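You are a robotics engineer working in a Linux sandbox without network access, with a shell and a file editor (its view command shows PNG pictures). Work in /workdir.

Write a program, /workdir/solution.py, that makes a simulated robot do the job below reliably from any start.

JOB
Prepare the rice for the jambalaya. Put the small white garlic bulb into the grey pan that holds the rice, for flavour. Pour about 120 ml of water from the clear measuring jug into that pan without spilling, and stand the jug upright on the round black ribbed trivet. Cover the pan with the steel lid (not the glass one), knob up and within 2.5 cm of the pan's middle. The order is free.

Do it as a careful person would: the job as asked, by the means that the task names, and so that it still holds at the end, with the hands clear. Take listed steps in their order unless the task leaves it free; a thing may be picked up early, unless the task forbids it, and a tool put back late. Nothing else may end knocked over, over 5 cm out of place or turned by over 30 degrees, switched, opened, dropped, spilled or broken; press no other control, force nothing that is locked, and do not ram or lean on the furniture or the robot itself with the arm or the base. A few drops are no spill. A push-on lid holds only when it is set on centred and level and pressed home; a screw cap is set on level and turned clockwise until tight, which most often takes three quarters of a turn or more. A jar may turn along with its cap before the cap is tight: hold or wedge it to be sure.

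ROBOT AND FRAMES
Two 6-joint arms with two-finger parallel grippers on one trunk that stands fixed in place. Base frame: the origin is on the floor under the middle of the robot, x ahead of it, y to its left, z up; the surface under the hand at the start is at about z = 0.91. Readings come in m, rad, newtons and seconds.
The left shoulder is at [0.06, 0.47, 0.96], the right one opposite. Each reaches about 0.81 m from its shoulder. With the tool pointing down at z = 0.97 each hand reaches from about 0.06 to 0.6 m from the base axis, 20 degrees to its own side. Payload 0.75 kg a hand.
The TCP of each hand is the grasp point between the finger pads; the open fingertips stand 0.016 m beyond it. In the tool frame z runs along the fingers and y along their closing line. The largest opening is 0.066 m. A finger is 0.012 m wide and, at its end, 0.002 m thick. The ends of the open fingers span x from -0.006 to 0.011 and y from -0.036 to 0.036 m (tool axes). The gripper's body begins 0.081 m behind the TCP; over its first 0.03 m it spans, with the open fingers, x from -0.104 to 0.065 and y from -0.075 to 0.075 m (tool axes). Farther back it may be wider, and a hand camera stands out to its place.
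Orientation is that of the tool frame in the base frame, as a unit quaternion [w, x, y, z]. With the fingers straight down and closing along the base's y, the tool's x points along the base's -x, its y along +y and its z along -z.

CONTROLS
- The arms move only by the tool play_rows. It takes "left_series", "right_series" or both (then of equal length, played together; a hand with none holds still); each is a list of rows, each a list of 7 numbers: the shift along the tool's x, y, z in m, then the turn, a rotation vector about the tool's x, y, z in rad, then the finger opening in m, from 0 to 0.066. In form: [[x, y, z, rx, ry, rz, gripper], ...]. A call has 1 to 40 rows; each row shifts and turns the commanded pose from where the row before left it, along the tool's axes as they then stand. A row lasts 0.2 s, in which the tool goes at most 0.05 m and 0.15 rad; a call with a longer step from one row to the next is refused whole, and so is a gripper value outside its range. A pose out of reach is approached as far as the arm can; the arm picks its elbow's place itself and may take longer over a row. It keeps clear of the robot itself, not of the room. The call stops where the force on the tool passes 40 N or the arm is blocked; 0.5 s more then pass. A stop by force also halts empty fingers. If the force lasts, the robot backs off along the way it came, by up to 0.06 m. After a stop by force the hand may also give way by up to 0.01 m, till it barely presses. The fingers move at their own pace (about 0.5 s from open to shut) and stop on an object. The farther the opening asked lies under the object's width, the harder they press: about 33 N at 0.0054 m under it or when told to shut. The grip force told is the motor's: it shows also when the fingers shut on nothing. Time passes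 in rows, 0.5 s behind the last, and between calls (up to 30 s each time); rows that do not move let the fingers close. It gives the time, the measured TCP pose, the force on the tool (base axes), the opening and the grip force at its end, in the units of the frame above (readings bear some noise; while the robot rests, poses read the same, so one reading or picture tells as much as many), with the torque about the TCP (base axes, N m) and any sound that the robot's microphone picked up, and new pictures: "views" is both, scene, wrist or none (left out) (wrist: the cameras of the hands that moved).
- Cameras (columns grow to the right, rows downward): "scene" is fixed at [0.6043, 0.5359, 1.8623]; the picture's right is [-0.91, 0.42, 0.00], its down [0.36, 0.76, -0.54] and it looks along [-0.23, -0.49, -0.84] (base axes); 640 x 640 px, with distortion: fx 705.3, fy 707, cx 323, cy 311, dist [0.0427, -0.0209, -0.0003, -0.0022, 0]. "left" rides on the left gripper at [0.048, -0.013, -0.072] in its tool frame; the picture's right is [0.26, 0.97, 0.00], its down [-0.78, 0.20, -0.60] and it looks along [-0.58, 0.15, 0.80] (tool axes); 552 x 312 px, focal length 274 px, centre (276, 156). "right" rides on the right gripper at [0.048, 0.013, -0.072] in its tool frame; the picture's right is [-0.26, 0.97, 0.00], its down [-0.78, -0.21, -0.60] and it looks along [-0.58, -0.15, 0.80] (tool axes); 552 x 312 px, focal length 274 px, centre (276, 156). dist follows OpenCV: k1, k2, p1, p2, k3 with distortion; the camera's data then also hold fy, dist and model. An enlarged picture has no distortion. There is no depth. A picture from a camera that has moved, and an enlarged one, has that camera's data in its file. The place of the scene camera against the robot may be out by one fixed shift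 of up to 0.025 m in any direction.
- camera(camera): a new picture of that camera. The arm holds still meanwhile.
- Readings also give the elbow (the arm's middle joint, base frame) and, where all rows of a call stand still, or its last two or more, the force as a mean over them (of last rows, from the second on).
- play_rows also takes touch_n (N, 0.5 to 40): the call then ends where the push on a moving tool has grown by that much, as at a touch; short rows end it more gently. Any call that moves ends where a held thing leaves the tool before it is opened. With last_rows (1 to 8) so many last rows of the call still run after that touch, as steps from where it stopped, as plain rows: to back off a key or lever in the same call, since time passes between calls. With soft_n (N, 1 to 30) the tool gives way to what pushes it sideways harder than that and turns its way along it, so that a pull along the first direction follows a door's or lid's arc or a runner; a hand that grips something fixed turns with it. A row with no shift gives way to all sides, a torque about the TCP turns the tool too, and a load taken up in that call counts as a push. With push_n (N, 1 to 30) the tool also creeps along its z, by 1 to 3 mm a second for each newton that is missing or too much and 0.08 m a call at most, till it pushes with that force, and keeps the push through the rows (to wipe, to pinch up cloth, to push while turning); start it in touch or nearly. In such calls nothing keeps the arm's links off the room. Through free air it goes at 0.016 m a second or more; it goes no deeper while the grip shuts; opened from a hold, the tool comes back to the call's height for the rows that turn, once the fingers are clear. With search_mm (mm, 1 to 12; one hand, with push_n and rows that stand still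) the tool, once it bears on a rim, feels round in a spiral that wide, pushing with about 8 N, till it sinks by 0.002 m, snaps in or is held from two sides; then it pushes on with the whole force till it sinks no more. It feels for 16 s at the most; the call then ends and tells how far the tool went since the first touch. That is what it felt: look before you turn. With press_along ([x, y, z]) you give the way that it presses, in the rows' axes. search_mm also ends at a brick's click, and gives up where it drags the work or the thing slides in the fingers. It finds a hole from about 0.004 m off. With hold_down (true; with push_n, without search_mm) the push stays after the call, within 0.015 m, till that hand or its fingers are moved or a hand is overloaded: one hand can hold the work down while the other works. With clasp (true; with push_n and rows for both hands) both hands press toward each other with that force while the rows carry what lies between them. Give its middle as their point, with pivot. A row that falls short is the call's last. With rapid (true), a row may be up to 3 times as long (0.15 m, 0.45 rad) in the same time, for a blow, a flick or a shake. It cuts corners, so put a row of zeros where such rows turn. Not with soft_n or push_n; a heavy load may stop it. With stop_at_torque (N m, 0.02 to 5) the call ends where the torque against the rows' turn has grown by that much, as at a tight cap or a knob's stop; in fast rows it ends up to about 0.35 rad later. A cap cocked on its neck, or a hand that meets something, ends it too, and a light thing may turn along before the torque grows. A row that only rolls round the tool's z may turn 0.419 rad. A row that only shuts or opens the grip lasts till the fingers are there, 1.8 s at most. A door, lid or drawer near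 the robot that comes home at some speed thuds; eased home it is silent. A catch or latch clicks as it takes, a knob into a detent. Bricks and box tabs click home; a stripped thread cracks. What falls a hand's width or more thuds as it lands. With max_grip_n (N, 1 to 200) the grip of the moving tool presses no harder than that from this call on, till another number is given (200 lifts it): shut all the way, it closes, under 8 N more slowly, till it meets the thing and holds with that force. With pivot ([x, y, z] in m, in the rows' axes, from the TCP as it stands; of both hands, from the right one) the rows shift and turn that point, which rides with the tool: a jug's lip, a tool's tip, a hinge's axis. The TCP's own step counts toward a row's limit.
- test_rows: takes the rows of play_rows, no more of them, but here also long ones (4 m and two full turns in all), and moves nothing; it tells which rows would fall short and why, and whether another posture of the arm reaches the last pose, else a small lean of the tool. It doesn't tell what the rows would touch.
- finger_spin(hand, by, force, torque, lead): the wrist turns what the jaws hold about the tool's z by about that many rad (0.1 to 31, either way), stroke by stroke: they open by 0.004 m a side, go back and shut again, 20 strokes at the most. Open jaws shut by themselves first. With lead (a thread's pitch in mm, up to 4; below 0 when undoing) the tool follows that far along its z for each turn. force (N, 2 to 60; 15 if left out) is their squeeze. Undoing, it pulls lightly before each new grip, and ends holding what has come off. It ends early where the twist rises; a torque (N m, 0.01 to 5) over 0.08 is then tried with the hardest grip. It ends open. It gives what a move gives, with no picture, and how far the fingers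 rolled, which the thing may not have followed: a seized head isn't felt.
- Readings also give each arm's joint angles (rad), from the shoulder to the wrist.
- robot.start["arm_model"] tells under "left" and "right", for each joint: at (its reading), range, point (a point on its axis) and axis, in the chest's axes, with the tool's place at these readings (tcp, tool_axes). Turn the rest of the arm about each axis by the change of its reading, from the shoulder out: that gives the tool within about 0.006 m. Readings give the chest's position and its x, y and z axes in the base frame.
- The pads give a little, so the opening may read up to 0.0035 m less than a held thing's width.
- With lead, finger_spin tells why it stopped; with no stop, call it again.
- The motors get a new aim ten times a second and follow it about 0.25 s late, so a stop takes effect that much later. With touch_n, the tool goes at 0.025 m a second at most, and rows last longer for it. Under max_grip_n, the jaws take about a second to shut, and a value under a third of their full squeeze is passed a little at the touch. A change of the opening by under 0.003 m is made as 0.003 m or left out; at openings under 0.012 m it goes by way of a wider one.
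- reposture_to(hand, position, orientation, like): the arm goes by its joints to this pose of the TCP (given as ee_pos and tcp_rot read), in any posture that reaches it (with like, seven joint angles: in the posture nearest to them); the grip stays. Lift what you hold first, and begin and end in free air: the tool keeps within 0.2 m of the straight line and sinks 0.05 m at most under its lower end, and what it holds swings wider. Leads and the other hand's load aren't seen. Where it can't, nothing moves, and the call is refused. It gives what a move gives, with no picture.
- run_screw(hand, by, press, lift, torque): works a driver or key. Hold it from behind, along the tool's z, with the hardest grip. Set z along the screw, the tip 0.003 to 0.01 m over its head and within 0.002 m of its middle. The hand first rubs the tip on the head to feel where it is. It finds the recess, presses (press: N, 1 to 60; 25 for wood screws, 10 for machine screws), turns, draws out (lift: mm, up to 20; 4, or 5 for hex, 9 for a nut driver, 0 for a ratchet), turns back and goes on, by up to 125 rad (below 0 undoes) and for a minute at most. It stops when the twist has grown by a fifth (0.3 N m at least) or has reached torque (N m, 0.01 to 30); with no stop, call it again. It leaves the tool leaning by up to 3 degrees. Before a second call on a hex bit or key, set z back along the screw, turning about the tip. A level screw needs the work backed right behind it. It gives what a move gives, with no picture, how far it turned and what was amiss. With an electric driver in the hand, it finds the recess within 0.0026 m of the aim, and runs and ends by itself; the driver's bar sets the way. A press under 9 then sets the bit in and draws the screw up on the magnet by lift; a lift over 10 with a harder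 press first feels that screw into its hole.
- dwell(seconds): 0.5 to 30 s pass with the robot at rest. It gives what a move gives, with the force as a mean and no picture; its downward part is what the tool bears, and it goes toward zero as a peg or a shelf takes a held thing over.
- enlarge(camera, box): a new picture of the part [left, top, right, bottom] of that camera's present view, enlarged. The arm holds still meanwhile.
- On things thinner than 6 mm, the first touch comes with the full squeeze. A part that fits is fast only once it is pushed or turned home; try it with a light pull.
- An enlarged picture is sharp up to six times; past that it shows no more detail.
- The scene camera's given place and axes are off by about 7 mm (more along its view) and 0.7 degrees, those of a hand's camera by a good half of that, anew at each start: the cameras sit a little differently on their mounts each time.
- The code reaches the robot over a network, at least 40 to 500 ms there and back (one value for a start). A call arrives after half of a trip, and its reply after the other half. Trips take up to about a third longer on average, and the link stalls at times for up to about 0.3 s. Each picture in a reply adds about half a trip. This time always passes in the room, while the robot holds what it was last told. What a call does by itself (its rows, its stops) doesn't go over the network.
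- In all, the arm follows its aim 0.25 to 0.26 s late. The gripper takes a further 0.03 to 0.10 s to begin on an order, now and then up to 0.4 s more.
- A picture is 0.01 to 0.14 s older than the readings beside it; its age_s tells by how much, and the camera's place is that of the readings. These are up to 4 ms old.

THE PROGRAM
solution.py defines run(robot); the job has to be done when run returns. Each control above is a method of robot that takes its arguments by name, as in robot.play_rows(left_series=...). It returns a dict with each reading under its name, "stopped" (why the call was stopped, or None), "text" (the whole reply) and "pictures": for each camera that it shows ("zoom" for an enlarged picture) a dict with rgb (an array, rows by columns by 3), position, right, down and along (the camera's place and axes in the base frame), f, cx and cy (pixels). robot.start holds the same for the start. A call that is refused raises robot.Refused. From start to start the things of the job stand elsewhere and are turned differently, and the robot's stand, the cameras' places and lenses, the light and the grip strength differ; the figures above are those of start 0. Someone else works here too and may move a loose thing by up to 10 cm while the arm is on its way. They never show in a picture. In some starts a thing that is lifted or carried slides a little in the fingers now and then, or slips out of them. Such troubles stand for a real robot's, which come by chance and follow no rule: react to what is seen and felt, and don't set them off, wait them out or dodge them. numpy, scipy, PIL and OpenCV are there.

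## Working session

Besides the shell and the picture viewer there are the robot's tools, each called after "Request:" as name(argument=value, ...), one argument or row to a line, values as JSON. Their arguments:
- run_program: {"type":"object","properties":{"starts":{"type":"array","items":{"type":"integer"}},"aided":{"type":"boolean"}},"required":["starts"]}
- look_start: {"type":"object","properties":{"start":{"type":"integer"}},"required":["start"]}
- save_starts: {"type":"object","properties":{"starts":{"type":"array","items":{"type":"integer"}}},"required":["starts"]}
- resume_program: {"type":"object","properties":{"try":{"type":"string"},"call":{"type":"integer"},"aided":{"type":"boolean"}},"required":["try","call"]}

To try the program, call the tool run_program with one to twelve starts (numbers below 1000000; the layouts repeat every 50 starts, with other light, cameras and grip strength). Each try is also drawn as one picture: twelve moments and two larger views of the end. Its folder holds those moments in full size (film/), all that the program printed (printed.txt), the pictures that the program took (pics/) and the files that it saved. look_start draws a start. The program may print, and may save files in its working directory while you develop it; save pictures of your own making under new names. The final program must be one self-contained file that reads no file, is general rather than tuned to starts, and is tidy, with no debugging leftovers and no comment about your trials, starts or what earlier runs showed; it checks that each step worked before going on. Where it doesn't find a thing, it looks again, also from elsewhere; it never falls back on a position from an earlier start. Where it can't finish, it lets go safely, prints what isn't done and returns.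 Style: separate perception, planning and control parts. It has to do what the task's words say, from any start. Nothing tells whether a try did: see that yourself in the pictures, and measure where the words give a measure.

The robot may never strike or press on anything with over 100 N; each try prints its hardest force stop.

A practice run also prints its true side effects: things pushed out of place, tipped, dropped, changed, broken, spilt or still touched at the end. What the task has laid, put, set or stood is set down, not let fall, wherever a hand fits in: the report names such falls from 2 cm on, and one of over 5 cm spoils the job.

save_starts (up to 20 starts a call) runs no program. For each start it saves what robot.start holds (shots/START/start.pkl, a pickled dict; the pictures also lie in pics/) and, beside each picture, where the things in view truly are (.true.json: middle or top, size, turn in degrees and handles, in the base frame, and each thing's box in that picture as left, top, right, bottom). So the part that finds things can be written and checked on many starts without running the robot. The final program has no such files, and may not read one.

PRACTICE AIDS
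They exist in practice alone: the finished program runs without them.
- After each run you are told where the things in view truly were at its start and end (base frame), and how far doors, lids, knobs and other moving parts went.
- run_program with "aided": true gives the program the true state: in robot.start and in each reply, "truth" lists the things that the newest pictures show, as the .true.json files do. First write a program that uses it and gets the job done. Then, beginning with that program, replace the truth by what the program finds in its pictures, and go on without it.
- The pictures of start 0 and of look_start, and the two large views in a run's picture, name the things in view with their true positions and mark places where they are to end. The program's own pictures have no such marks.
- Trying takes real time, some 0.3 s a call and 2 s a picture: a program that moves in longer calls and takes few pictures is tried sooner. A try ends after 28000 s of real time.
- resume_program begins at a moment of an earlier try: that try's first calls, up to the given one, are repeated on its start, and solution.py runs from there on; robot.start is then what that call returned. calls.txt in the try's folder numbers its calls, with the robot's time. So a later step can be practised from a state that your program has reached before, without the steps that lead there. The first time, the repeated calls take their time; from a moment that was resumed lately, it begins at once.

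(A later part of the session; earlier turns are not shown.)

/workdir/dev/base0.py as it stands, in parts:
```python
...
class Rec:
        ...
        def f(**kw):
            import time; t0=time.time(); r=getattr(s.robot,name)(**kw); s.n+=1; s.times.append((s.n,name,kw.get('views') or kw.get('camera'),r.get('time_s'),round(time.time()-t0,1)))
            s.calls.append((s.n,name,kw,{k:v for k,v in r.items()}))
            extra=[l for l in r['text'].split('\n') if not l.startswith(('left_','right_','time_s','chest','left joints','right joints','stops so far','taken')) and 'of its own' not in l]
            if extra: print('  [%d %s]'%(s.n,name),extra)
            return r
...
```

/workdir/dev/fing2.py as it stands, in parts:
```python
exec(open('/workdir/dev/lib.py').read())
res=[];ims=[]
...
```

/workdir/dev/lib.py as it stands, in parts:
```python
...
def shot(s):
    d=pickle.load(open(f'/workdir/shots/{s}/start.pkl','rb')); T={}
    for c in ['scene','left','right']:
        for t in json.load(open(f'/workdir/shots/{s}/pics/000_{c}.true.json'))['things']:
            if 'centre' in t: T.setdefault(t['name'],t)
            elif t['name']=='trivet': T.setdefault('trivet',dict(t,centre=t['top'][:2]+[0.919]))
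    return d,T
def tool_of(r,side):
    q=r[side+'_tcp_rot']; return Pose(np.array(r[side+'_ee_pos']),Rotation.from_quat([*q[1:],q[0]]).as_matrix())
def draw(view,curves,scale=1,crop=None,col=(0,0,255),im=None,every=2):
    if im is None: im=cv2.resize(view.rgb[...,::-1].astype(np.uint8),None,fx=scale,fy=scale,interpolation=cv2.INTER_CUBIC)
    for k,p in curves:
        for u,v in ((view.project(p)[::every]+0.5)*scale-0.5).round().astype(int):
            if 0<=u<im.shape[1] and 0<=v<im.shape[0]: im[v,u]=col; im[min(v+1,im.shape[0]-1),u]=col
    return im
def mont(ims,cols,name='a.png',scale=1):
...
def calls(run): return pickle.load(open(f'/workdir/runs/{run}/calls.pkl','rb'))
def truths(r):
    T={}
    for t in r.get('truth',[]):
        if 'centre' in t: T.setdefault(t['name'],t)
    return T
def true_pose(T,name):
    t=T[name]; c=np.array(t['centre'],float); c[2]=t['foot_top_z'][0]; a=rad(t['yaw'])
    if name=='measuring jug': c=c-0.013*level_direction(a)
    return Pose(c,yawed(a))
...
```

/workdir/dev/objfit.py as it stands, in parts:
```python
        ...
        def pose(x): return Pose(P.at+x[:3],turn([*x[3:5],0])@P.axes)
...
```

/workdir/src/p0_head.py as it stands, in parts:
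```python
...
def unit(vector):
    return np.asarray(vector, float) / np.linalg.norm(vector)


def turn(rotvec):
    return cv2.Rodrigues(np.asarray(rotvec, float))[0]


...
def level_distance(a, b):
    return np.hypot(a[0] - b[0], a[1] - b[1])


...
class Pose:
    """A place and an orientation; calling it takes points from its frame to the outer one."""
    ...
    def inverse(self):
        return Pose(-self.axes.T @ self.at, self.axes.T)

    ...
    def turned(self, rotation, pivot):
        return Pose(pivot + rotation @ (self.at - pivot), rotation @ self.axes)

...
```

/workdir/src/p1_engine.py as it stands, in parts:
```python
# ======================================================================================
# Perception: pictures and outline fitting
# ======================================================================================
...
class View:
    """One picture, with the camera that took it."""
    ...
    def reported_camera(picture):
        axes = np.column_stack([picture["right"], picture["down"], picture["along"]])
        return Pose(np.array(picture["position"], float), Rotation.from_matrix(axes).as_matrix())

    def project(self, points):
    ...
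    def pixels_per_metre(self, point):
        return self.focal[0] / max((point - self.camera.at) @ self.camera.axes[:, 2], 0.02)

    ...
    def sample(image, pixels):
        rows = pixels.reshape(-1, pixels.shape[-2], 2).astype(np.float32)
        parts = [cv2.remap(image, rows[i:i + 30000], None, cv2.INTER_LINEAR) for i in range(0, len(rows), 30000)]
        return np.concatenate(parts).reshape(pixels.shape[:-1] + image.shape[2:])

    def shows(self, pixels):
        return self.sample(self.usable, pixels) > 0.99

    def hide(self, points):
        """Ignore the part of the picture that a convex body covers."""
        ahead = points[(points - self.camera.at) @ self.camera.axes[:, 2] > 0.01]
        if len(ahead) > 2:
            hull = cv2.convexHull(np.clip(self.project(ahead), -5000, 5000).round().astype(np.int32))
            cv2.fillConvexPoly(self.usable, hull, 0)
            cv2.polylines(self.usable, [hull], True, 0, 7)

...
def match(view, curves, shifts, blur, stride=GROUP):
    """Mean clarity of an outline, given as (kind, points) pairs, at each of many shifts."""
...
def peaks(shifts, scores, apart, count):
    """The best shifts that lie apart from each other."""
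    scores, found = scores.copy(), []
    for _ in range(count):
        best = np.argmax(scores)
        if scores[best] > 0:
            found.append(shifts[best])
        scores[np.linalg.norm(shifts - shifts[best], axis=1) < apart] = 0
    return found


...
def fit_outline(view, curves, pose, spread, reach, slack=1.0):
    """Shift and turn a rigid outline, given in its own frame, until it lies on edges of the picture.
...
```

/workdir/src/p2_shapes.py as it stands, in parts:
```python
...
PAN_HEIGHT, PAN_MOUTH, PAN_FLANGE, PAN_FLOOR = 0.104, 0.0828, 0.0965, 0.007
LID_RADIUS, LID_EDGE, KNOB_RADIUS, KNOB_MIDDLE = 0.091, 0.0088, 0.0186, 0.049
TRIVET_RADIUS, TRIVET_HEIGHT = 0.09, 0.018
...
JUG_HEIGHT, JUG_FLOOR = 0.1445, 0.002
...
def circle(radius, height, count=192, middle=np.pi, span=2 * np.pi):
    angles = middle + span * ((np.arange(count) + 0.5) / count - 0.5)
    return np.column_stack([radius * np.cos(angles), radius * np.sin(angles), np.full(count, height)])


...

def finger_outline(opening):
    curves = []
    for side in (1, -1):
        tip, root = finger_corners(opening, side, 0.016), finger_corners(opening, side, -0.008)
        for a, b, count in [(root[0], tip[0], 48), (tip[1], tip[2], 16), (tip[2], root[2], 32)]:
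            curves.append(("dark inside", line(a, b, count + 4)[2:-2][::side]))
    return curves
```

View /workdir/pics/a.png

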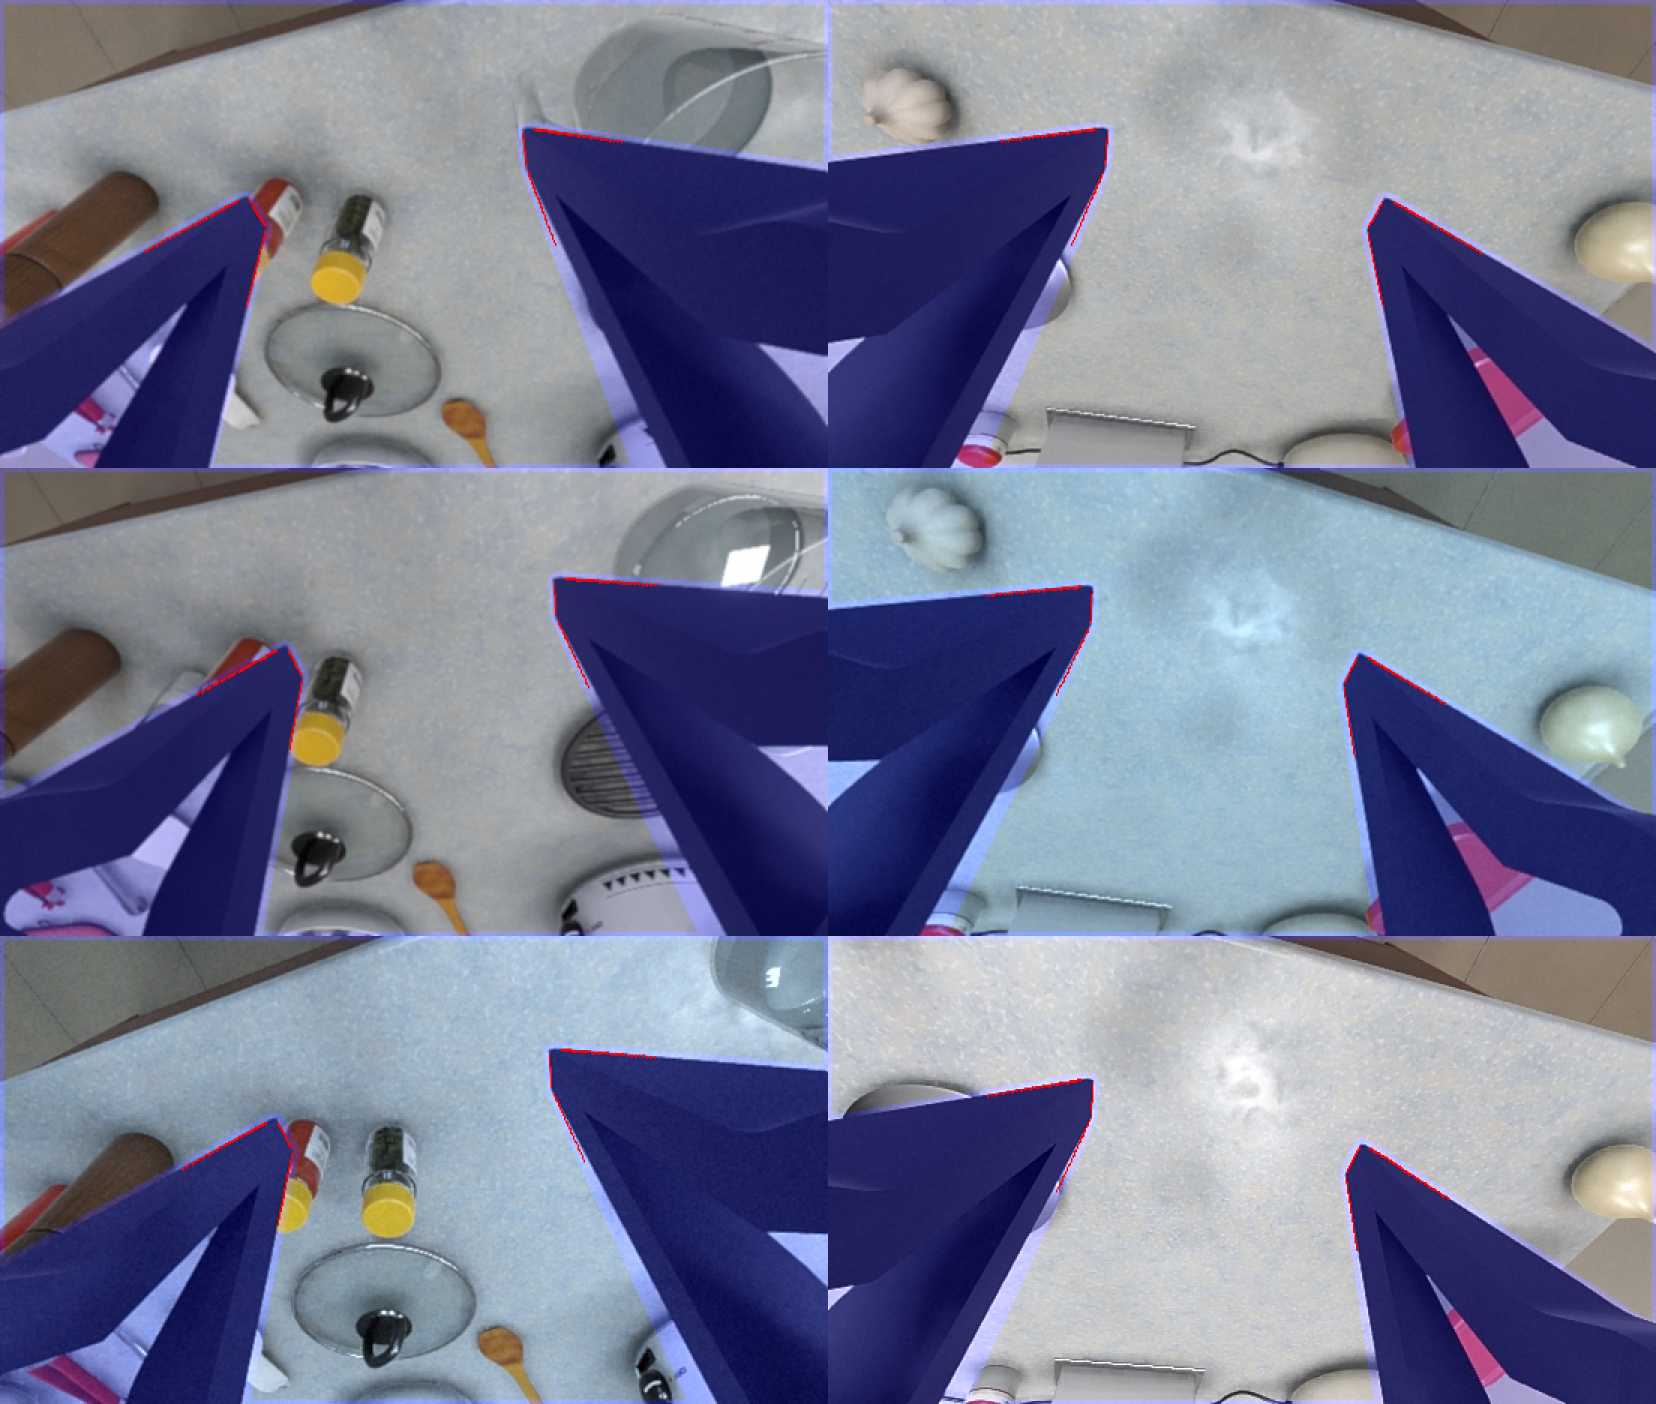

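```bash
cd /workdir && cat > dev/t.py <<'E'
exec(open('/workdir/dev/lib.py').read())
vs=[]
for s in range(0,8):
    d,T=shot(s)
    for side in('right','left'):
        p=d['pictures'][side]; v=View(p,tool_of(d,side).inverse()@View.reported_camera(p)); g=np.mgrid[-12:13:1.5,-12:13:1.5,-8:9:4].reshape(3,-1).T/1000
        vs.append((v,g[match(v,finger_outline(0.066),g,2.0).argmax()]))
for rec in(0,0.03,0.06,0.09,0.12):
  for sl in(0.15,0.21,0.27,0.33,0.39):
    def finger_corners(opening, side, depth):
        back = 0.016 - depth
        inner, outer = opening / 2 + 0.0004+rec*back, opening / 2 + 0.0024 + 0.42 * back
        return np.array([[0.008 + 0.21 * back, side * outer, depth], [0.008 + 0.21 * back, side * inner, depth],[-0.0016 - sl * back, side * inner, depth], [-0.0016 - sl * back, side * outer, depth]])
    print(rec,sl,np.mean([fit_outline(v,finger_outline(0.066),Pose(t,np.eye(3)),[0.005]*3+[0.007]*3,6,0.6).support for v,t in vs]).round(3),end=' | ')
  print()
E
python dev/t.py
```

```text
0 0.15 0.805 | 0 0.21 0.822 | 0 0.27 0.731 | 0 0.33 0.664 | 0 0.39 0.647 | 
0.03 0.15 0.773 | 0.03 0.21 0.847 | 0.03 0.27 0.842 | 0.03 0.33 0.717 | 0.03 0.39 0.673 | 
0.06 0.15 0.665 | 0.06 0.21 0.752 | 0.06 0.27 0.887 | 0.06 0.33 0.857 | 0.06 0.39 0.714 | 
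0.09 0.15 0.634 | 0.09 0.21 0.654 | 0.09 0.27 0.721 | 0.09 0.33 0.906 | 0.09 0.39 0.861 | 
0.12 0.15 0.619 | 0.12 0.21 0.635 | 0.12 0.27 0.65 | 0.12 0.33 0.702 | 0.12 0.39 0.907 | 
```

```bash
cd /workdir && python - <<'E'
s=open('/workdir/src/p2_shapes.py').read()
a=s.index('def finger_corners'); b=s.index('def finger_outline')
s=s[:a]+'''def finger_corners(opening, side, depth):
    """The four corners of a finger's section at this tool z."""
    back = 0.016 - depth
    inner, outer = side * (opening / 2 + 0.0004 + 0.1 * back), side * (opening / 2 + 0.0024 + 0.42 * back)
    near, far = 0.008 + 0.21 * back, -0.0016 - 0.35 * back
    return np.array([[near, outer, depth], [near, inner, depth], [far, inner, depth], [far, outer, depth]])


'''+s[b:]
open('/workdir/src/p2_shapes.py','w').write(s)
E
cat > src/p3_find.py <<'E'


def colour_of(view, points):
    """Median colour of those points that the picture shows."""
    pixels = view.project(points)
    visible = view.shows(pixels)
    return np.median(view.sample(view.rgb, pixels)[visible], axis=0) + 1 if visible.sum() > 5 else None


def disc(radius, height):
    return np.concatenate([circle(radius * share, height, 24) for share in (0.35, 0.7, 1.0)])


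def tint(view, inside, around):
    """Colour of some points as a multiple of the colour of their surroundings."""
    inner, outer = colour_of(view, inside), colour_of(view, around)
    return np.ones(3) if inner is None or outer is None else inner / outer


def looks_like_pan(view, pose):
    return tint(view, pose(circle(0.075, PAN_HEIGHT)), pose(circle(0.09, PAN_HEIGHT))).mean() < 0.7


def looks_like_lid(view, pose):
    return tint(view, pose(disc(0.015, KNOB_MIDDLE)), pose(circle(0.05, 0.02))).mean() < 0.8


def looks_like_trivet(view, pose):
    return tint(view, pose(circle(0.086, 0.016)), pose(circle(0.115, 0.0))).mean() < 0.8


def looks_like_garlic(view, pose):
    red, green, blue = tint(view, pose(disc(0.016, 0.022)), pose(circle(0.05, 0.0)))
    return green > 0.6 and 1.02 < red / blue < 1.6 and red > 0.99 * green


def looks_like_jug(view, pose):
    return True


@dataclass(frozen=True)
class Shape:
    name: str
    radius: float
    height: float
    outline: callable
    plausible: callable
    slack: float  # by how much the real outline may differ from this one
    least_merit: float

    def curves(self, view, pose):
        return self.outline(pose.inverse()(view.camera.at))


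PAN = Shape("pan", PAN_FLANGE, PAN_HEIGHT, pan_outline, looks_like_pan, 0.0007, 0.5)
LID = Shape("lid", LID_RADIUS, 0.054, lid_outline, looks_like_lid, 0.0005, 0.5)
TRIVET = Shape("trivet", TRIVET_RADIUS, TRIVET_HEIGHT, trivet_outline, looks_like_trivet, 0.0008, 0.5)
GARLIC = Shape("garlic", 0.028, 0.051, garlic_outline, looks_like_garlic, 0.0013, 0.4)
JUG = Shape("jug", 0.06, JUG_HEIGHT, jug_outline, looks_like_jug, 0.0003, 0.5)
JUG_BODY = Shape("jug", 0.06, JUG_HEIGHT, jug_without_heading, looks_like_jug, 0.0003, 0.5)


def rough_scores(view, shape, pose, across, vertical):
    """Shifts of the pose within a flat box, spaced to suit the picture, and how well each fits."""
    middle = pose(UP * shape.height / 2)
    ray, distance = unit(middle - view.camera.at), np.linalg.norm(middle - view.camera.at)
    scale = view.focal[0] / distance
    blur = float(np.clip(round(shape.radius * scale / 20) / 2 + 0.5, 1.5, 4.0))
    step = 1.5 * blur / scale
    side = unit(np.cross(ray, UP + [1e-3, 0, 0]))
    axes = np.array([side, np.cross(ray, side), ray])
    limits = np.array([across, across, vertical])
    steps = [step, step, min(step * distance / shape.radius, vertical / max(abs(ray[2]), 0.1))]
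    ticks = [np.arange(-np.ceil(size / each), np.ceil(size / each) + 1) * each
             for size, each in zip(np.abs(axes) @ limits, steps)]
    shifts = np.stack(np.meshgrid(*ticks), axis=-1).reshape(-1, 3) @ axes
    shifts = shifts[(np.abs(shifts) <= limits).all(axis=1)]
    shifts = shifts[view.frames(middle + shifts, shape.radius * scale)]
    if not len(shifts):
        return shifts, np.zeros(0)
    curves = [(kind, pose(points)) for kind, points in shape.curves(view, pose)]
    return shifts, match(view, curves, shifts, blur)


def likely_poses(view, shape, guesses, across, vertical, count):
    """The most promising poses in boxes around one or more guesses of the same orientation."""
    rough = [rough_scores(view, shape, guess, across, vertical) for guess in guesses]
    places = np.concatenate([guess.at + shifts for guess, (shifts, _) in zip(guesses, rough)])
    scores = np.concatenate([scores for _, scores in rough])
    return [Pose(at, guesses[0].axes) for at in peaks(places, scores, 0.4 * shape.radius, count)]


def refine(view, shape, pose, tilt, twist=1e-4, shift=0.01):
    """Fit a thing that is nearly in place; tilt and twist tell how far its orientation may be off."""
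    scale = view.pixels_per_metre(pose(UP * shape.height / 2))
    slack = max(1.0, shape.slack * scale)
    spread = [shift, shift, shift, tilt, tilt, twist]
    reach = 3 + shape.radius * scale * (0.04 + 0.7 * tilt)
    first = fit_outline(view, shape.curves(view, pose), pose, spread, reach, slack)
    moved = pose.turned(np.eye(3), pose.at)
    return fit_outline(view, shape.curves(view, first.pose), first.pose, np.multiply(spread, 0.3), 2.5, slack)
E
python - <<'E'
s=open('/workdir/src/p1_engine.py').read()
s=s.replace('''    def hide(self, points):''','''    def frames(self, points, margin):
        """Which points lie in the picture or within a margin around it."""
        pixels, size = self.project(points), np.array([self.width, self.height])
        return (np.abs(pixels - size / 2) < size / 2 + margin).all(axis=-1)

    def hide(self, points):''')
s=s.replace("    for _ in range(count):\n        best","    for _ in range(min(count, len(scores))):\n        best")
open('/workdir/src/p1_engine.py','w').write(s)
E
cat > dev/wide.py <<'E'
exec(open('/workdir/dev/lib.py').read())
N={'rice pan':PAN,'steel lid':LID,'trivet':TRIVET,'garlic bulb':GARLIC,'measuring jug':JUG_BODY}
tiles=[Pose(np.array([x,y,COUNTER]),np.eye(3)) for x in(0.35,0.55,0.75) for y in(-0.5,-0.3,-0.1,0.1,0.3,0.5)]
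for name in sys.argv[1].split(','):
  sh=N[name]; t0=time.time(); out=[]
  for s in range(int(sys.argv[2]),int(sys.argv[3])):
    d,T=shot(s); v=View(d['pictures']['scene'])
    if name not in T: out.append(f'{s}:none'); continue
    P=true_pose(T,name)
    c=[refine(v,sh,p,0.012) for p in likely_poses(v,sh,tiles,0.1,0.02,6)]
    good=[i for i,f in enumerate(c) if level_distance(f.pose.at,P.at)<0.055]
    bad=[f.merit for f in c if level_distance(f.pose.at,P.at)>=0.055 and sh.plausible(v,f.pose)]
    g=max(good,key=lambda i:c[i].merit) if good else None
    out.append(f'{s}:'+('MISS' if g is None else f"#{g} {c[g].merit:.2f}{'' if sh.plausible(v,c[g].pose) else 'IMPL'}")+f'/{max(bad+[0]):.2f}')
  print(name,'%.1fs'%((time.time()-t0)/len(out)),' | '.join(out))
E
(python dev/wide.py "rice pan,steel lid" 0 60 > /tmp/a & python dev/wide.py "trivet,garlic bulb,measuring jug" 0 60 > /tmp/b; wait; cat /tmp/a /tmp/b)
```

```text
rice pan 1.0s 0:#0 0.87/0.48 | 1:#3 0.95/0.43 | 2:#5 0.91/0.37 | 3:#0 0.95/0.47 | 4:#0 0.94/0.45 | 5:#0 0.87/0.46 | 6:#0 0.86/0.47 | 7:#0 0.95/0.40 | 8:#0 0.94/0.38 | 9:#0 0.90/0.44 | 10:#0 0.86/0.47 | 11:#0 0.94/0.46 | 12:#0 0.86/0.47 | 13:#0 0.94/0.52 | 14:#0 0.93/0.43 | 15:#0 0.89/0.38 | 16:#0 0.94/0.45 | 17:#0 0.84/0.27 | 18:#0 0.86/0.42 | 19:#0 0.82/0.39 | 20:#0 0.84/0.46 | 21:#0 0.93/0.39 | 22:#0 0.91/0.34 | 23:#0 0.87/0.25 | 24:#0 0.95/0.30 | 25:#0 0.96/0.35 | 26:#0 0.91/0.34 | 27:#0 0.89/0.40 | 28:#2 0.94/0.44 | 29:#0 0.79/0.47 | 30:#0 0.85/0.23 | 31:#0 0.95/0.45 | 32:#2 0.94/0.41 | 33:#0 0.96/0.47 | 34:#0 0.79/0.39 | 35:#1 0.96/0.35 | 36:#0 0.95/0.31 | 37:#0 0.94/0.44 | 38:#0 0.96/0.48 | 39:#0 0.93/0.50 | 40:#1 0.79/0.33 | 41:#0 0.90/0.52 | 42:#0 0.88/0.21 | 43:#0 0.93/0.41 | 44:#0 0.86/0.39 | 45:#0 0.83/0.42 | 46:#0 0.85/0.37 | 47:#0 0.95/0.50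 | 48:#0 0.94/0.42 | 49:#0 0.81/0.43 | 50:#0 0.80/0.43 | 51:#0 0.93/0.46 | 52:#0 0.89/0.32 | 53:#0 0.95/0.44 | 54:#0 0.94/0.44 | 55:#0 0.81/0.45 | 56:#0 0.88/0.43 | 57:#0 0.83/0.44 | 58:#0 0.83/0.46 | 59:#0 0.96/0.41
steel lid 0.9s 0:#0 0.85/0.48 | 1:#0 0.81/0.00 | 2:MISS/0.69 | 3:#0 0.85/0.36 | 4:#0 0.84/0.30 | 5:#0 0.86/0.48 | 6:#0 0.87/0.55 | 7:#0 0.74/0.41 | 8:#0 0.83/0.37 | 9:#0 0.83/0.29 | 10:#0 0.82/0.46 | 11:#0 0.84/0.00 | 12:#0 0.85/0.73 | 13:#0 0.77/0.37 | 14:#0 0.80/0.38 | 15:#0 0.86/0.00 | 16:#0 0.83/0.30 | 17:#0 0.87/0.00 | 18:#0 0.86/0.42 | 19:#0 0.80/0.27 | 20:#0 0.89/0.38 | 21:#0 0.84/0.31 | 22:#0 0.86/0.42 | 23:#0 0.85/0.00 | 24:#0 0.86/0.46 | 25:#0 0.84/0.31 | 26:#0 0.85/0.00 | 27:#0 0.78/0.00 | 28:#0 0.83/0.42 | 29:#1 0.75/0.49 | 30:#0 0.75/0.00 | 31:#0 0.82/0.52 | 32:#0 0.84/0.40 | 33:#0 0.81/0.45 | 34:#0 0.80/0.46 | 35:#0 0.76/0.00 | 36:#0 0.83/0.00 | 37:#0 0.85/0.00 | 38:#0 0.84/0.47 | 39:#0 0.86/0.43 | 40:#0 0.83/0.51 | 41:#2 0.73/0.39 | 42:#0 0.86/0.24 | 43:#0 0.85/0.31 | 44:#0 0.87/0.00 | 45:#0 0.82/0.48 | 46:#0 0.83/0.46 | 47:#2 0.75/0.48 | 48:#0 0.85/0.38 | 49:#0 0.82/0.46 | 50:#0 0.80/0.36 | 51:#0 0.88/0.49 | 52:#2 0.71/0.00 | 53:#0 0.74/0.40 | 54:#0 0.84/0.28 | 55:#0 0.83/0.42 | 56:#0 0.86/0.39 | 57:#0 0.82/0.45 | 58:#0 0.86/0.38 | 59:#0 0.81/0.00Traceback (most recent call last):
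  File "/workdir/dev/wide.py", line 9, in <module>
    P=true_pose(T,name)
  File "<string>", line 36, in true_pose
KeyError: 'foot_top_z'
```

```bash
cd /workdir && sed -i "s/c\[2\]=t\['foot_top_z'\]\[0\]/c[2]=t.get('foot_top_z',[0.91])[0]/" dev/lib.py && (python dev/wide.py "trivet,garlic bulb" 0 60 > /tmp/a & python dev/wide.py "measuring jug" 0 60 > /tmp/b; wait; cat /tmp/a /tmp/b)
```

```text
trivet 0.5s 0:#1 0.82/0.91 | 1:#1 0.68/0.95 | 2:#1 0.80/0.95 | 3:#1 0.73/0.95 | 4:#1 0.73/0.93 | 5:#1 0.76/0.90 | 6:#1 0.63/0.96 | 7:#1 0.61/0.93 | 8:#1 0.71/0.95 | 9:#1 0.70/0.94 | 10:#1 0.76/0.88 | 11:#1 0.74/0.92 | 12:#1 0.76/0.89 | 13:#1 0.79/0.93 | 14:#1 0.66/0.92 | 15:#1 0.70/0.94 | 16:#1 0.72/0.94 | 17:#3 0.58/0.95 | 18:#1 0.77/0.92 | 19:#1 0.70/0.78 | 20:#1 0.80/0.92 | 21:#1 0.71/0.91 | 22:#1 0.71/0.94 | 23:#1 0.70/0.93 | 24:#1 0.80/0.96 | 25:#1 0.59/0.95 | 26:#1 0.74/0.91 | 27:#1 0.63/0.91 | 28:#1 0.73/0.92 | 29:#0 0.81/0.74 | 30:#1 0.78/0.94 | 31:#1 0.72/0.95 | 32:#1 0.71/0.95 | 33:#1 0.65/0.95 | 34:#0 0.73/0.71 | 35:#1 0.64/0.94 | 36:#1 0.61/0.95 | 37:#1 0.70/0.94 | 38:#1 0.76/0.94 | 39:#1 0.80/0.95 | 40:#4 0.76/0.76 | 41:#2 0.81/0.93 | 42:#1 0.72/0.95 | 43:#1 0.46/0.93 | 44:#1 0.72/0.95 | 45:#1 0.75/0.81 | 46:#0 0.76/0.83 | 47:#1 0.82/0.93 | 48:#1 0.48/0.94 | 49:#1 0.76/0.81 | 50:#0 0.74/0.78 | 51:#1 0.75/0.93 | 52:#1 0.75/0.95 | 53:#2 0.79/0.93 | 54:#1 0.70/0.93 | 55:#0 0.74/0.81 | 56:#1 0.78/0.96 | 57:#0 0.75/0.81 | 58:#0 0.79/0.80 | 59:#1 0.65/0.94
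garlic bulb 0.4s 0:#1 0.78/0.55 | 1:#1 0.75/0.44 | 2:#1 0.74/0.00 | 3:#1 0.78/0.50 | 4:#0 0.84/0.00 | 5:#1 0.76/0.56 | 6:#5 0.80/0.00 | 7:#4 0.87/0.00 | 8:MISS/0.00 | 9:#0 0.82/0.39 | 10:#4 0.84/0.59 | 11:#2 0.63/0.00 | 12:#1 0.80/0.00 | 13:#3 0.73/0.00 | 14:#5 0.84/0.00 | 15:#0 0.85/0.85 | 16:#0 0.81/0.51 | 17:#2 0.80/0.65 | 18:#3 0.82/0.00 | 19:MISS/0.57 | 20:#2 0.86/0.00 | 21:#4 0.64/0.49 | 22:#0 0.86/0.00 | 23:#0 0.83/0.54 | 24:#1 0.82/0.86 | 25:#4 0.87/0.00 | 26:#0 0.86/0.00 | 27:#0 0.80/0.00 | 28:MISS/0.46 | 29:#3 0.87/0.00 | 30:#0 0.78/0.54 | 31:#1 0.83/0.51 | 32:#0 0.83/0.50 | 33:#1 0.86/0.00 | 34:#4 0.83/0.00 | 35:#1 0.87/0.61 | 36:#1 0.83/0.00 | 37:#5 0.83/0.00 | 38:MISS/0.55 | 39:#0 0.81/0.00 | 40:#2 0.84/0.00 | 41:MISS/0.00 | 42:#2 0.65/0.41 | 43:#1 0.84/0.00 | 44:#2 0.83/0.00 | 45:MISS/0.00 | 46:#3 0.87/0.00 | 47:#1 0.87/0.56 | 48:#4 0.82/0.00 | 49:#5 0.84/0.00 | 50:MISS/0.00 | 51:#0 0.87/0.58 | 52:#4 0.72/0.69 | 53:#1 0.84/0.45 | 54:#1 0.87/0.49 | 55:#3 0.76/0.00 | 56:#1 0.82/0.58 | 57:#5 0.81/0.00 | 58:MISS/0.00 | 59:#3 0.85/0.00
measuring jug 1.1s 0:#4 0.67/0.54 | 1:MISS/0.56 | 2:#0 0.86/0.61 | 3:#0 0.84/0.66 | 4:#0 0.87/0.58 | 5:#0 0.77/0.56 | 6:#5 0.84/0.62 | 7:#0 0.78/0.59 | 8:#0 0.83/0.64 | 9:#0 0.71/0.47 | 10:#0 0.76/0.64 | 11:#1 0.85/0.56 | 12:#0 0.85/0.61 | 13:#5 0.70/0.61 | 14:#0 0.77/0.55 | 15:#0 0.81/0.51 | 16:#3 0.50/0.50 | 17:#0 0.93/0.48 | 18:MISS/0.56 | 19:#2 0.61/0.70 | 20:#0 0.77/0.55 | 21:#0 0.77/0.59 | 22:#2 0.83/0.52 | 23:#0 0.76/0.52 | 24:#0 0.83/0.63 | 25:#0 0.84/0.59 | 26:#0 0.71/0.60 | 27:#1 0.73/0.54 | 28:#0 0.85/0.52 | 29:#4 0.73/0.56 | 30:#1 0.78/0.53 | 31:#2 0.69/0.57 | 32:#1 0.69/0.54 | 33:#2 0.82/0.55 | 34:#0 0.68/0.57 | 35:#0 0.74/0.51 | 36:#3 0.75/0.54 | 37:#0 0.74/0.57 | 38:#0 0.87/0.56 | 39:MISS/0.71 | 40:#0 0.64/0.50 | 41:#0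 0.72/0.61 | 42:#1 0.73/0.42 | 43:#1 0.83/0.64 | 44:#0 0.83/0.50 | 45:#1 0.64/0.59 | 46:#0 0.64/0.58 | 47:#0 0.81/0.59 | 48:#0 0.82/0.63 | 49:#0 0.48/0.51 | 50:#0 0.65/0.60 | 51:#0 0.77/0.67 | 52:#0 0.85/0.45 | 53:#0 0.69/0.62 | 54:#0 0.80/0.59 | 55:#4 0.65/0.62 | 56:#0 0.83/0.55 | 57:#0 0.60/0.51 | 58:#1 0.64/0.54 | 59:#2 0.79/0.51
```

```bash
cd /workdir && python - <<'E'
import pickle,numpy as np
np.set_printoptions(precision=4,suppress=True,linewidth=200)
for s in (0,1,7,19):
    d=pickle.load(open(f'shots/{s}/start.pkl','rb'))
    if s==0: print(d.keys()); print(d['arm_model']['left']); 
    print([ (k,v) for k,v in d.items() if 'chest' in k], d['left_ee_pos'], d['arm_model']['right']['joints'][1] if 'joints' in d['arm_model']['right'] else '')
E
```

```text
dict_keys(['stopped', 'text', 'time_s', 'left_ee_pos', 'left_tcp_rot', 'left_force', 'left_ft_torque', 'left_gripper_width', 'left_grip_force', 'left_joint angles', 'left_elbow', 'right_ee_pos', 'right_tcp_rot', 'right_force', 'right_ft_torque', 'right_gripper_width', 'right_grip_force', 'right_joint angles', 'right_elbow', 'chest position', 'chest axes', 'pictures', 'arm_model'])
{'at': [0.00175, -0.3365, 0.0, 1.58581, -0.00262, 1.90066, 0.00175], 'range': [[-3.05433, 3.05433], [-1.81514, 1.22173], [0.0, 0.0], [0.03491, 3.10669], [-3.05433, 3.05433], [-1.8326, 2.19911], [-3.05433, 3.05433]], 'point': [[0.06, 0.47, -0.0481], [0.06, 0.47, 0.0], [0.06, 0.47, 0.0], [0.0172, 0.4701, 0.3028], [0.2069, 0.4697, 0.366], [0.3018, 0.4696, 0.3976], [0.3009, 0.4699, 0.2929]], 'axis': [[0.0, 0.0, -1.0], [0.0017, 1.0, 0.0], [0.0, 0.0, 0.0], [0.0017, 1.0, 0.0], [-0.9488, 0.0016, -0.3158], [0.0009, 1.0, 0.0025], [0.0085, -0.0025, 1.0]], 'slides': [False, False, False, False, False, False, False], 'tcp': [0.3002, 0.4701, 0.1979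], 'tool_axes': [[-1.0, -0.0016, 0.0077], [-0.0016, 1.0, 0.0025], [-0.0078, 0.0025, -1.0]]}
[('chest position', [0.0001, 0.0, 0.9601]), ('chest axes', [[1.0, 0.0, 0.0], [0.0, 1.0, 0.0], [0.0, 0.0, 1.0]])] [0.3002, 0.4701, 1.1579] 
[('chest position', [-0.0001, -0.0002, 0.9601]), ('chest axes', [[1.0, 0.0, 0.0], [0.0, 1.0, 0.0], [0.0, 0.0, 1.0]])] [0.3003, 0.47, 1.1582] 
[('chest position', [-0.0001, -0.0001, 0.96]), ('chest axes', [[1.0, 0.0, 0.0], [0.0, 1.0, 0.0], [0.0, 0.0, 1.0]])] [0.3002, 0.4704, 1.1576] 
[('chest position', [-0.0, 0.0001, 0.96]), ('chest axes', [[1.0, 0.0, 0.0], [0.0, 1.0, 0.0], [0.0, 0.0, 1.0]])] [0.3002, 0.4702, 1.1585] 
```

```bash
cd /workdir && cat >> dev/lib.py <<'E'
def mount_of(st,side):
    p=st['pictures'][side]; M=tool_of(st,side).inverse()@View.reported_camera(p); v=View(p,M); c=finger_outline(0.066)
    g=np.mgrid[-12:13:1.5,-12:13:1.5,-8:9:4].reshape(3,-1).T/1000
    f=fit_outline(v,c,Pose(g[match(v,c,g,2.0).argmax()],np.eye(3)),[0.005]*3+[0.007]*3,6)
    return f.pose.inverse()@M
def handview(r,last,side,M):
    T=tool_of(last,side); v=View(r['pictures'][side],T@M)
    for sd in(1,-1): v.hide(T(np.vstack([finger_corners(last[side+'_gripper_width'],sd,z) for z in(0.016,-0.045,-0.07)])))
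    return v,T
E
cat > dev/hand.py <<'E'
exec(open('/workdir/dev/lib.py').read())
N={'rice pan':PAN,'steel lid':LID,'trivet':TRIVET,'garlic bulb':GARLIC,'measuring jug':JUG}
ims=[]
for run in sys.argv[1:]:
    st,C=calls(run); last=st; M={s:mount_of(st,s) for s in('left','right')}; print(run); TT=truths(st)
    for n,nm,kw,r in C:
        if 'left_ee_pos' in r: last=r
        TT.update(truths(r))
        for side in('left','right'):
            if side not in r.get('pictures',{}): continue
            v,T=handview(r,last,side,M[side]); im=None
            for name,sh in N.items():
                if name not in TT or TT[name].get('tilt',0)>1: continue
                P=true_pose(TT,name)
                sh_=np.mean(v.shows(v.project(P(np.vstack([p for k,p in sh.curves(v,P)])))))
                if sh_<0.3 or np.linalg.norm(P.at-T.at)>0.4: continue
                d=np.linalg.norm(P.at-T.at); tilt=0.06 if sh is not GARLIC else 0.01
                c=[refine(v,sh,p,tilt,0.06 if sh is JUG else 1e-4) for p in likely_poses(v,sh,[P],0.012+0.1*d,0.012+0.1*d,3)]
                f=max(c,key=lambda f:f.merit); rv=np.cross(f.pose.axes[:,2],UP)
                Q=f.pose.turned(turn(rv),T.at); h=UP*sh.height/2
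                print(f' {n} {side[0]} {sh.name:6s} d {d:.2f} merit {f.merit:.2f} shown {f.shown:.2f} seen-true',((f.pose(h)-P(h))*1000).round(0),'levelled',((Q(h)-P(h))*1000).round(0),'E(tool)',np.degrees(T.axes.T@rv).round(1),'doubt',(f.doubt[:3]*1000).round(1),np.degrees(f.doubt[3:5]).round(1))
                im=draw(v,[(k,f.pose(p)) for k,p in sh.curves(v,f.pose)],1,im=im)
            if im is not None: cv2.putText(im,f'{run[4:]} {n}',(3,305),0,0.5,(0,255,255)); ims.append(im)
mont(ims[:18],3)
E
python dev/hand.py 012_start21 012_start3 011_start3 011_start9 2>&1 | cut -c1-170
```

```text
012_start21
 2 l pan    d 0.25 merit 0.51 shown 0.34 seen-true [-1. -1.  3.] levelled [ 2.  2. -2.] E(tool) [-2.3 -0.2  0.4] doubt [0.4 0.5 0.8] [0.4 0.4]
 2 l lid    d 0.23 merit 0.72 shown 0.53 seen-true [-9.  2. -9.] levelled [-4.  6. -2.] E(tool) [-2.5 -0.5  0.4] doubt [0.7 0.3 0.9] [0.4 0.3]
 2 l garlic d 0.16 merit 0.83 shown 0.62 seen-true [-8.  0.  3.] levelled [-8.  0.  3.] E(tool) [-0.  0.  0.] doubt [1.2 0.8 2.4] [0.2 0.2]
 4 l garlic d 0.09 merit 0.90 shown 0.79 seen-true [-6.  3.  3.] levelled [-6.  3.  3.] E(tool) [ 0.  0. -0.] doubt [0.9 0.6 1.5] [0.2 0.2]
 6 l garlic d 0.06 merit 0.86 shown 1.00 seen-true [-5.  4.  2.] levelled [-5.  4.  2.] E(tool) [ 0. -0. -0.] doubt [0.6 0.5 1.1] [0.2 0.2]
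 9 l lid    d 0.18 merit 0.87 shown 0.62 seen-true [-3. -1. -6.] levelled [ 1.  5. -6.] E(tool) [-2.1 -0.6  1.7] doubt [1.2 0.4 0.9] [0.2 0.2]
 11 l lid    d 0.10 merit 0.79 shown 0.65 seen-true [-1.  3. -5.] levelled [ 1.  6. -4.] E(tool) [-2.  -0.4  1.7] doubt [0.7 0.2 0.4] [0.1 0.2]
 13 l lid    d 0.13 merit 0.91 shown 0.67 seen-true [-3.  8. -7.] levelled [-2. 10. -4.] E(tool) [-1.9 -0.4  1.6] doubt [0.3 0.2 0.2] [0.1 0.2]
 16 l trivet d 0.33 merit 0.43 shown 1.00 seen-true [ 34. -42. -21.] levelled [ 39. -49.   4.] E(tool) [-0.4 -3.9  0.2] doubt [2.3 2.6 1.2] [0.7 0.7]
 21 l trivet d 0.30 merit 0.45 shown 1.00 seen-true [10. -5. -9.] levelled [16. -5.  2.] E(tool) [-1.9 -2.   1. ] doubt [2.1 2.4 1. ] [0.6 0.7]
 26 l trivet d 0.34 merit 0.41 shown 1.00 seen-true [ 23. -27. -14.] levelled [ 28. -30.   5.] E(tool) [-1.1 -2.8  0.2] doubt [2.3 2.4 1.1] [0.6 0.7]
012_start3
 2 l lid    d 0.31 merit 0.85 shown 0.72 seen-true [ -6. -15.  -3.] levelled [-5. -5. -1.] E(tool) [-3.7  1.7  0.7] doubt [1.3 0.4 0.9] [0.4 0.4]
 2 l garlic d 0.16 merit 0.84 shown 0.71 seen-true [-10. -10.   9.] levelled [-10. -10.   9.] E(tool) [-0.  0.  0.] doubt [1.1 0.7 2. ] [0.2 0.2]
 4 l lid    d 0.27 merit 0.75 shown 0.57 seen-true [ 1. -5. -5.] levelled [ -1.  -1. -10.] E(tool) [-1.9  2.6  0.3] doubt [1.8 0.5 0.8] [0.5 0.4]
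 4 l garlic d 0.09 merit 0.81 shown 1.00 seen-true [-7. -5.  6.] levelled [-7. -5.  6.] E(tool) [-0.  0.  0.] doubt [0.7 0.5 1.4] [0.2 0.2]
 6 l lid    d 0.26 merit 0.57 shown 0.42 seen-true [-19.   2.  -0.] levelled [-19.   4.  -2.] E(tool) [-2.7  2.7  0.5] doubt [1.6 0.6 0.8] [0.5 0.3]
 6 l garlic d 0.06 merit 0.83 shown 1.00 seen-true [-7. -2.  5.] levelled [-7. -2.  5.] E(tool) [-0.  0.  0.] doubt [0.7 0.5 1.1] [0.2 0.2]
 9 l lid    d 0.18 merit 0.86 shown 0.65 seen-true [-1. -4.  5.] levelled [-2.  4.  2.] E(tool) [-2.5  1.6  2.1] doubt [1.1 0.4 0.7] [0.2 0.3]
 11 l lid    d 0.10 merit 0.82 shown 0.68 seen-true [-2.  1.  3.] levelled [-2.  5.  2.] E(tool) [-2.4  1.6  2. ] doubt [0.6 0.2 0.3] [0.1 0.2]
 13 l lid    d 0.07 merit 0.83 shown 0.68 seen-true [-2.  3.  3.] levelled [-2.  6.  3.] E(tool) [-2.5  1.6  2. ] doubt [0.5 0.2 0.2] [0.1 0.2]
 21 l trivet d 0.36 merit 0.73 shown 0.54 seen-true [ 26. -42.   6.] levelled [ 27. -32. -25.] E(tool) [-3.1  3.7  2. ] doubt [2.  2.2 1. ] [0.4 0.7]
 26 l trivet d 0.39 merit 0.70 shown 0.52 seen-true [-6. -9. 19.] levelled [-4. -3. -1.] E(tool) [-2.9  2.2  1.5] doubt [1.9 2.2 1. ] [0.4 0.6]
011_start3
 4 l garlic d 0.38 merit 0.50 shown 0.38 seen-true [ 21. -51. -22.] levelled [ 21. -51. -22.] E(tool) [0. 0. 0.] doubt [1.5 1.8 2.2] [0.2 0.2]
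 7 r jug    d 0.32 merit 0.76 shown 1.00 seen-true [ 18. -22. -11.] levelled [ 16. -15.  -9.] E(tool) [-1.9 -0.6  0.6] doubt [0.6 0.3 0.6] [0.3 0.2]
011_start9
 4 l garlic d 0.32 merit 0.50 shown 0.38 seen-true [  1. -12.   6.] levelled [  1. -12.   6.] E(tool) [ 0. -0.  0.] doubt [1.1 1.6 2.5] [0.2 0.2]
 7 r jug    d 0.30 merit 0.83 shown 1.00 seen-true [ -6.   0. -11.] levelled [ 2. -7. -8.] E(tool) [ 3.  -0.9 -0.9] doubt [0.5 0.3 0.6] [0.2 0.2]
```

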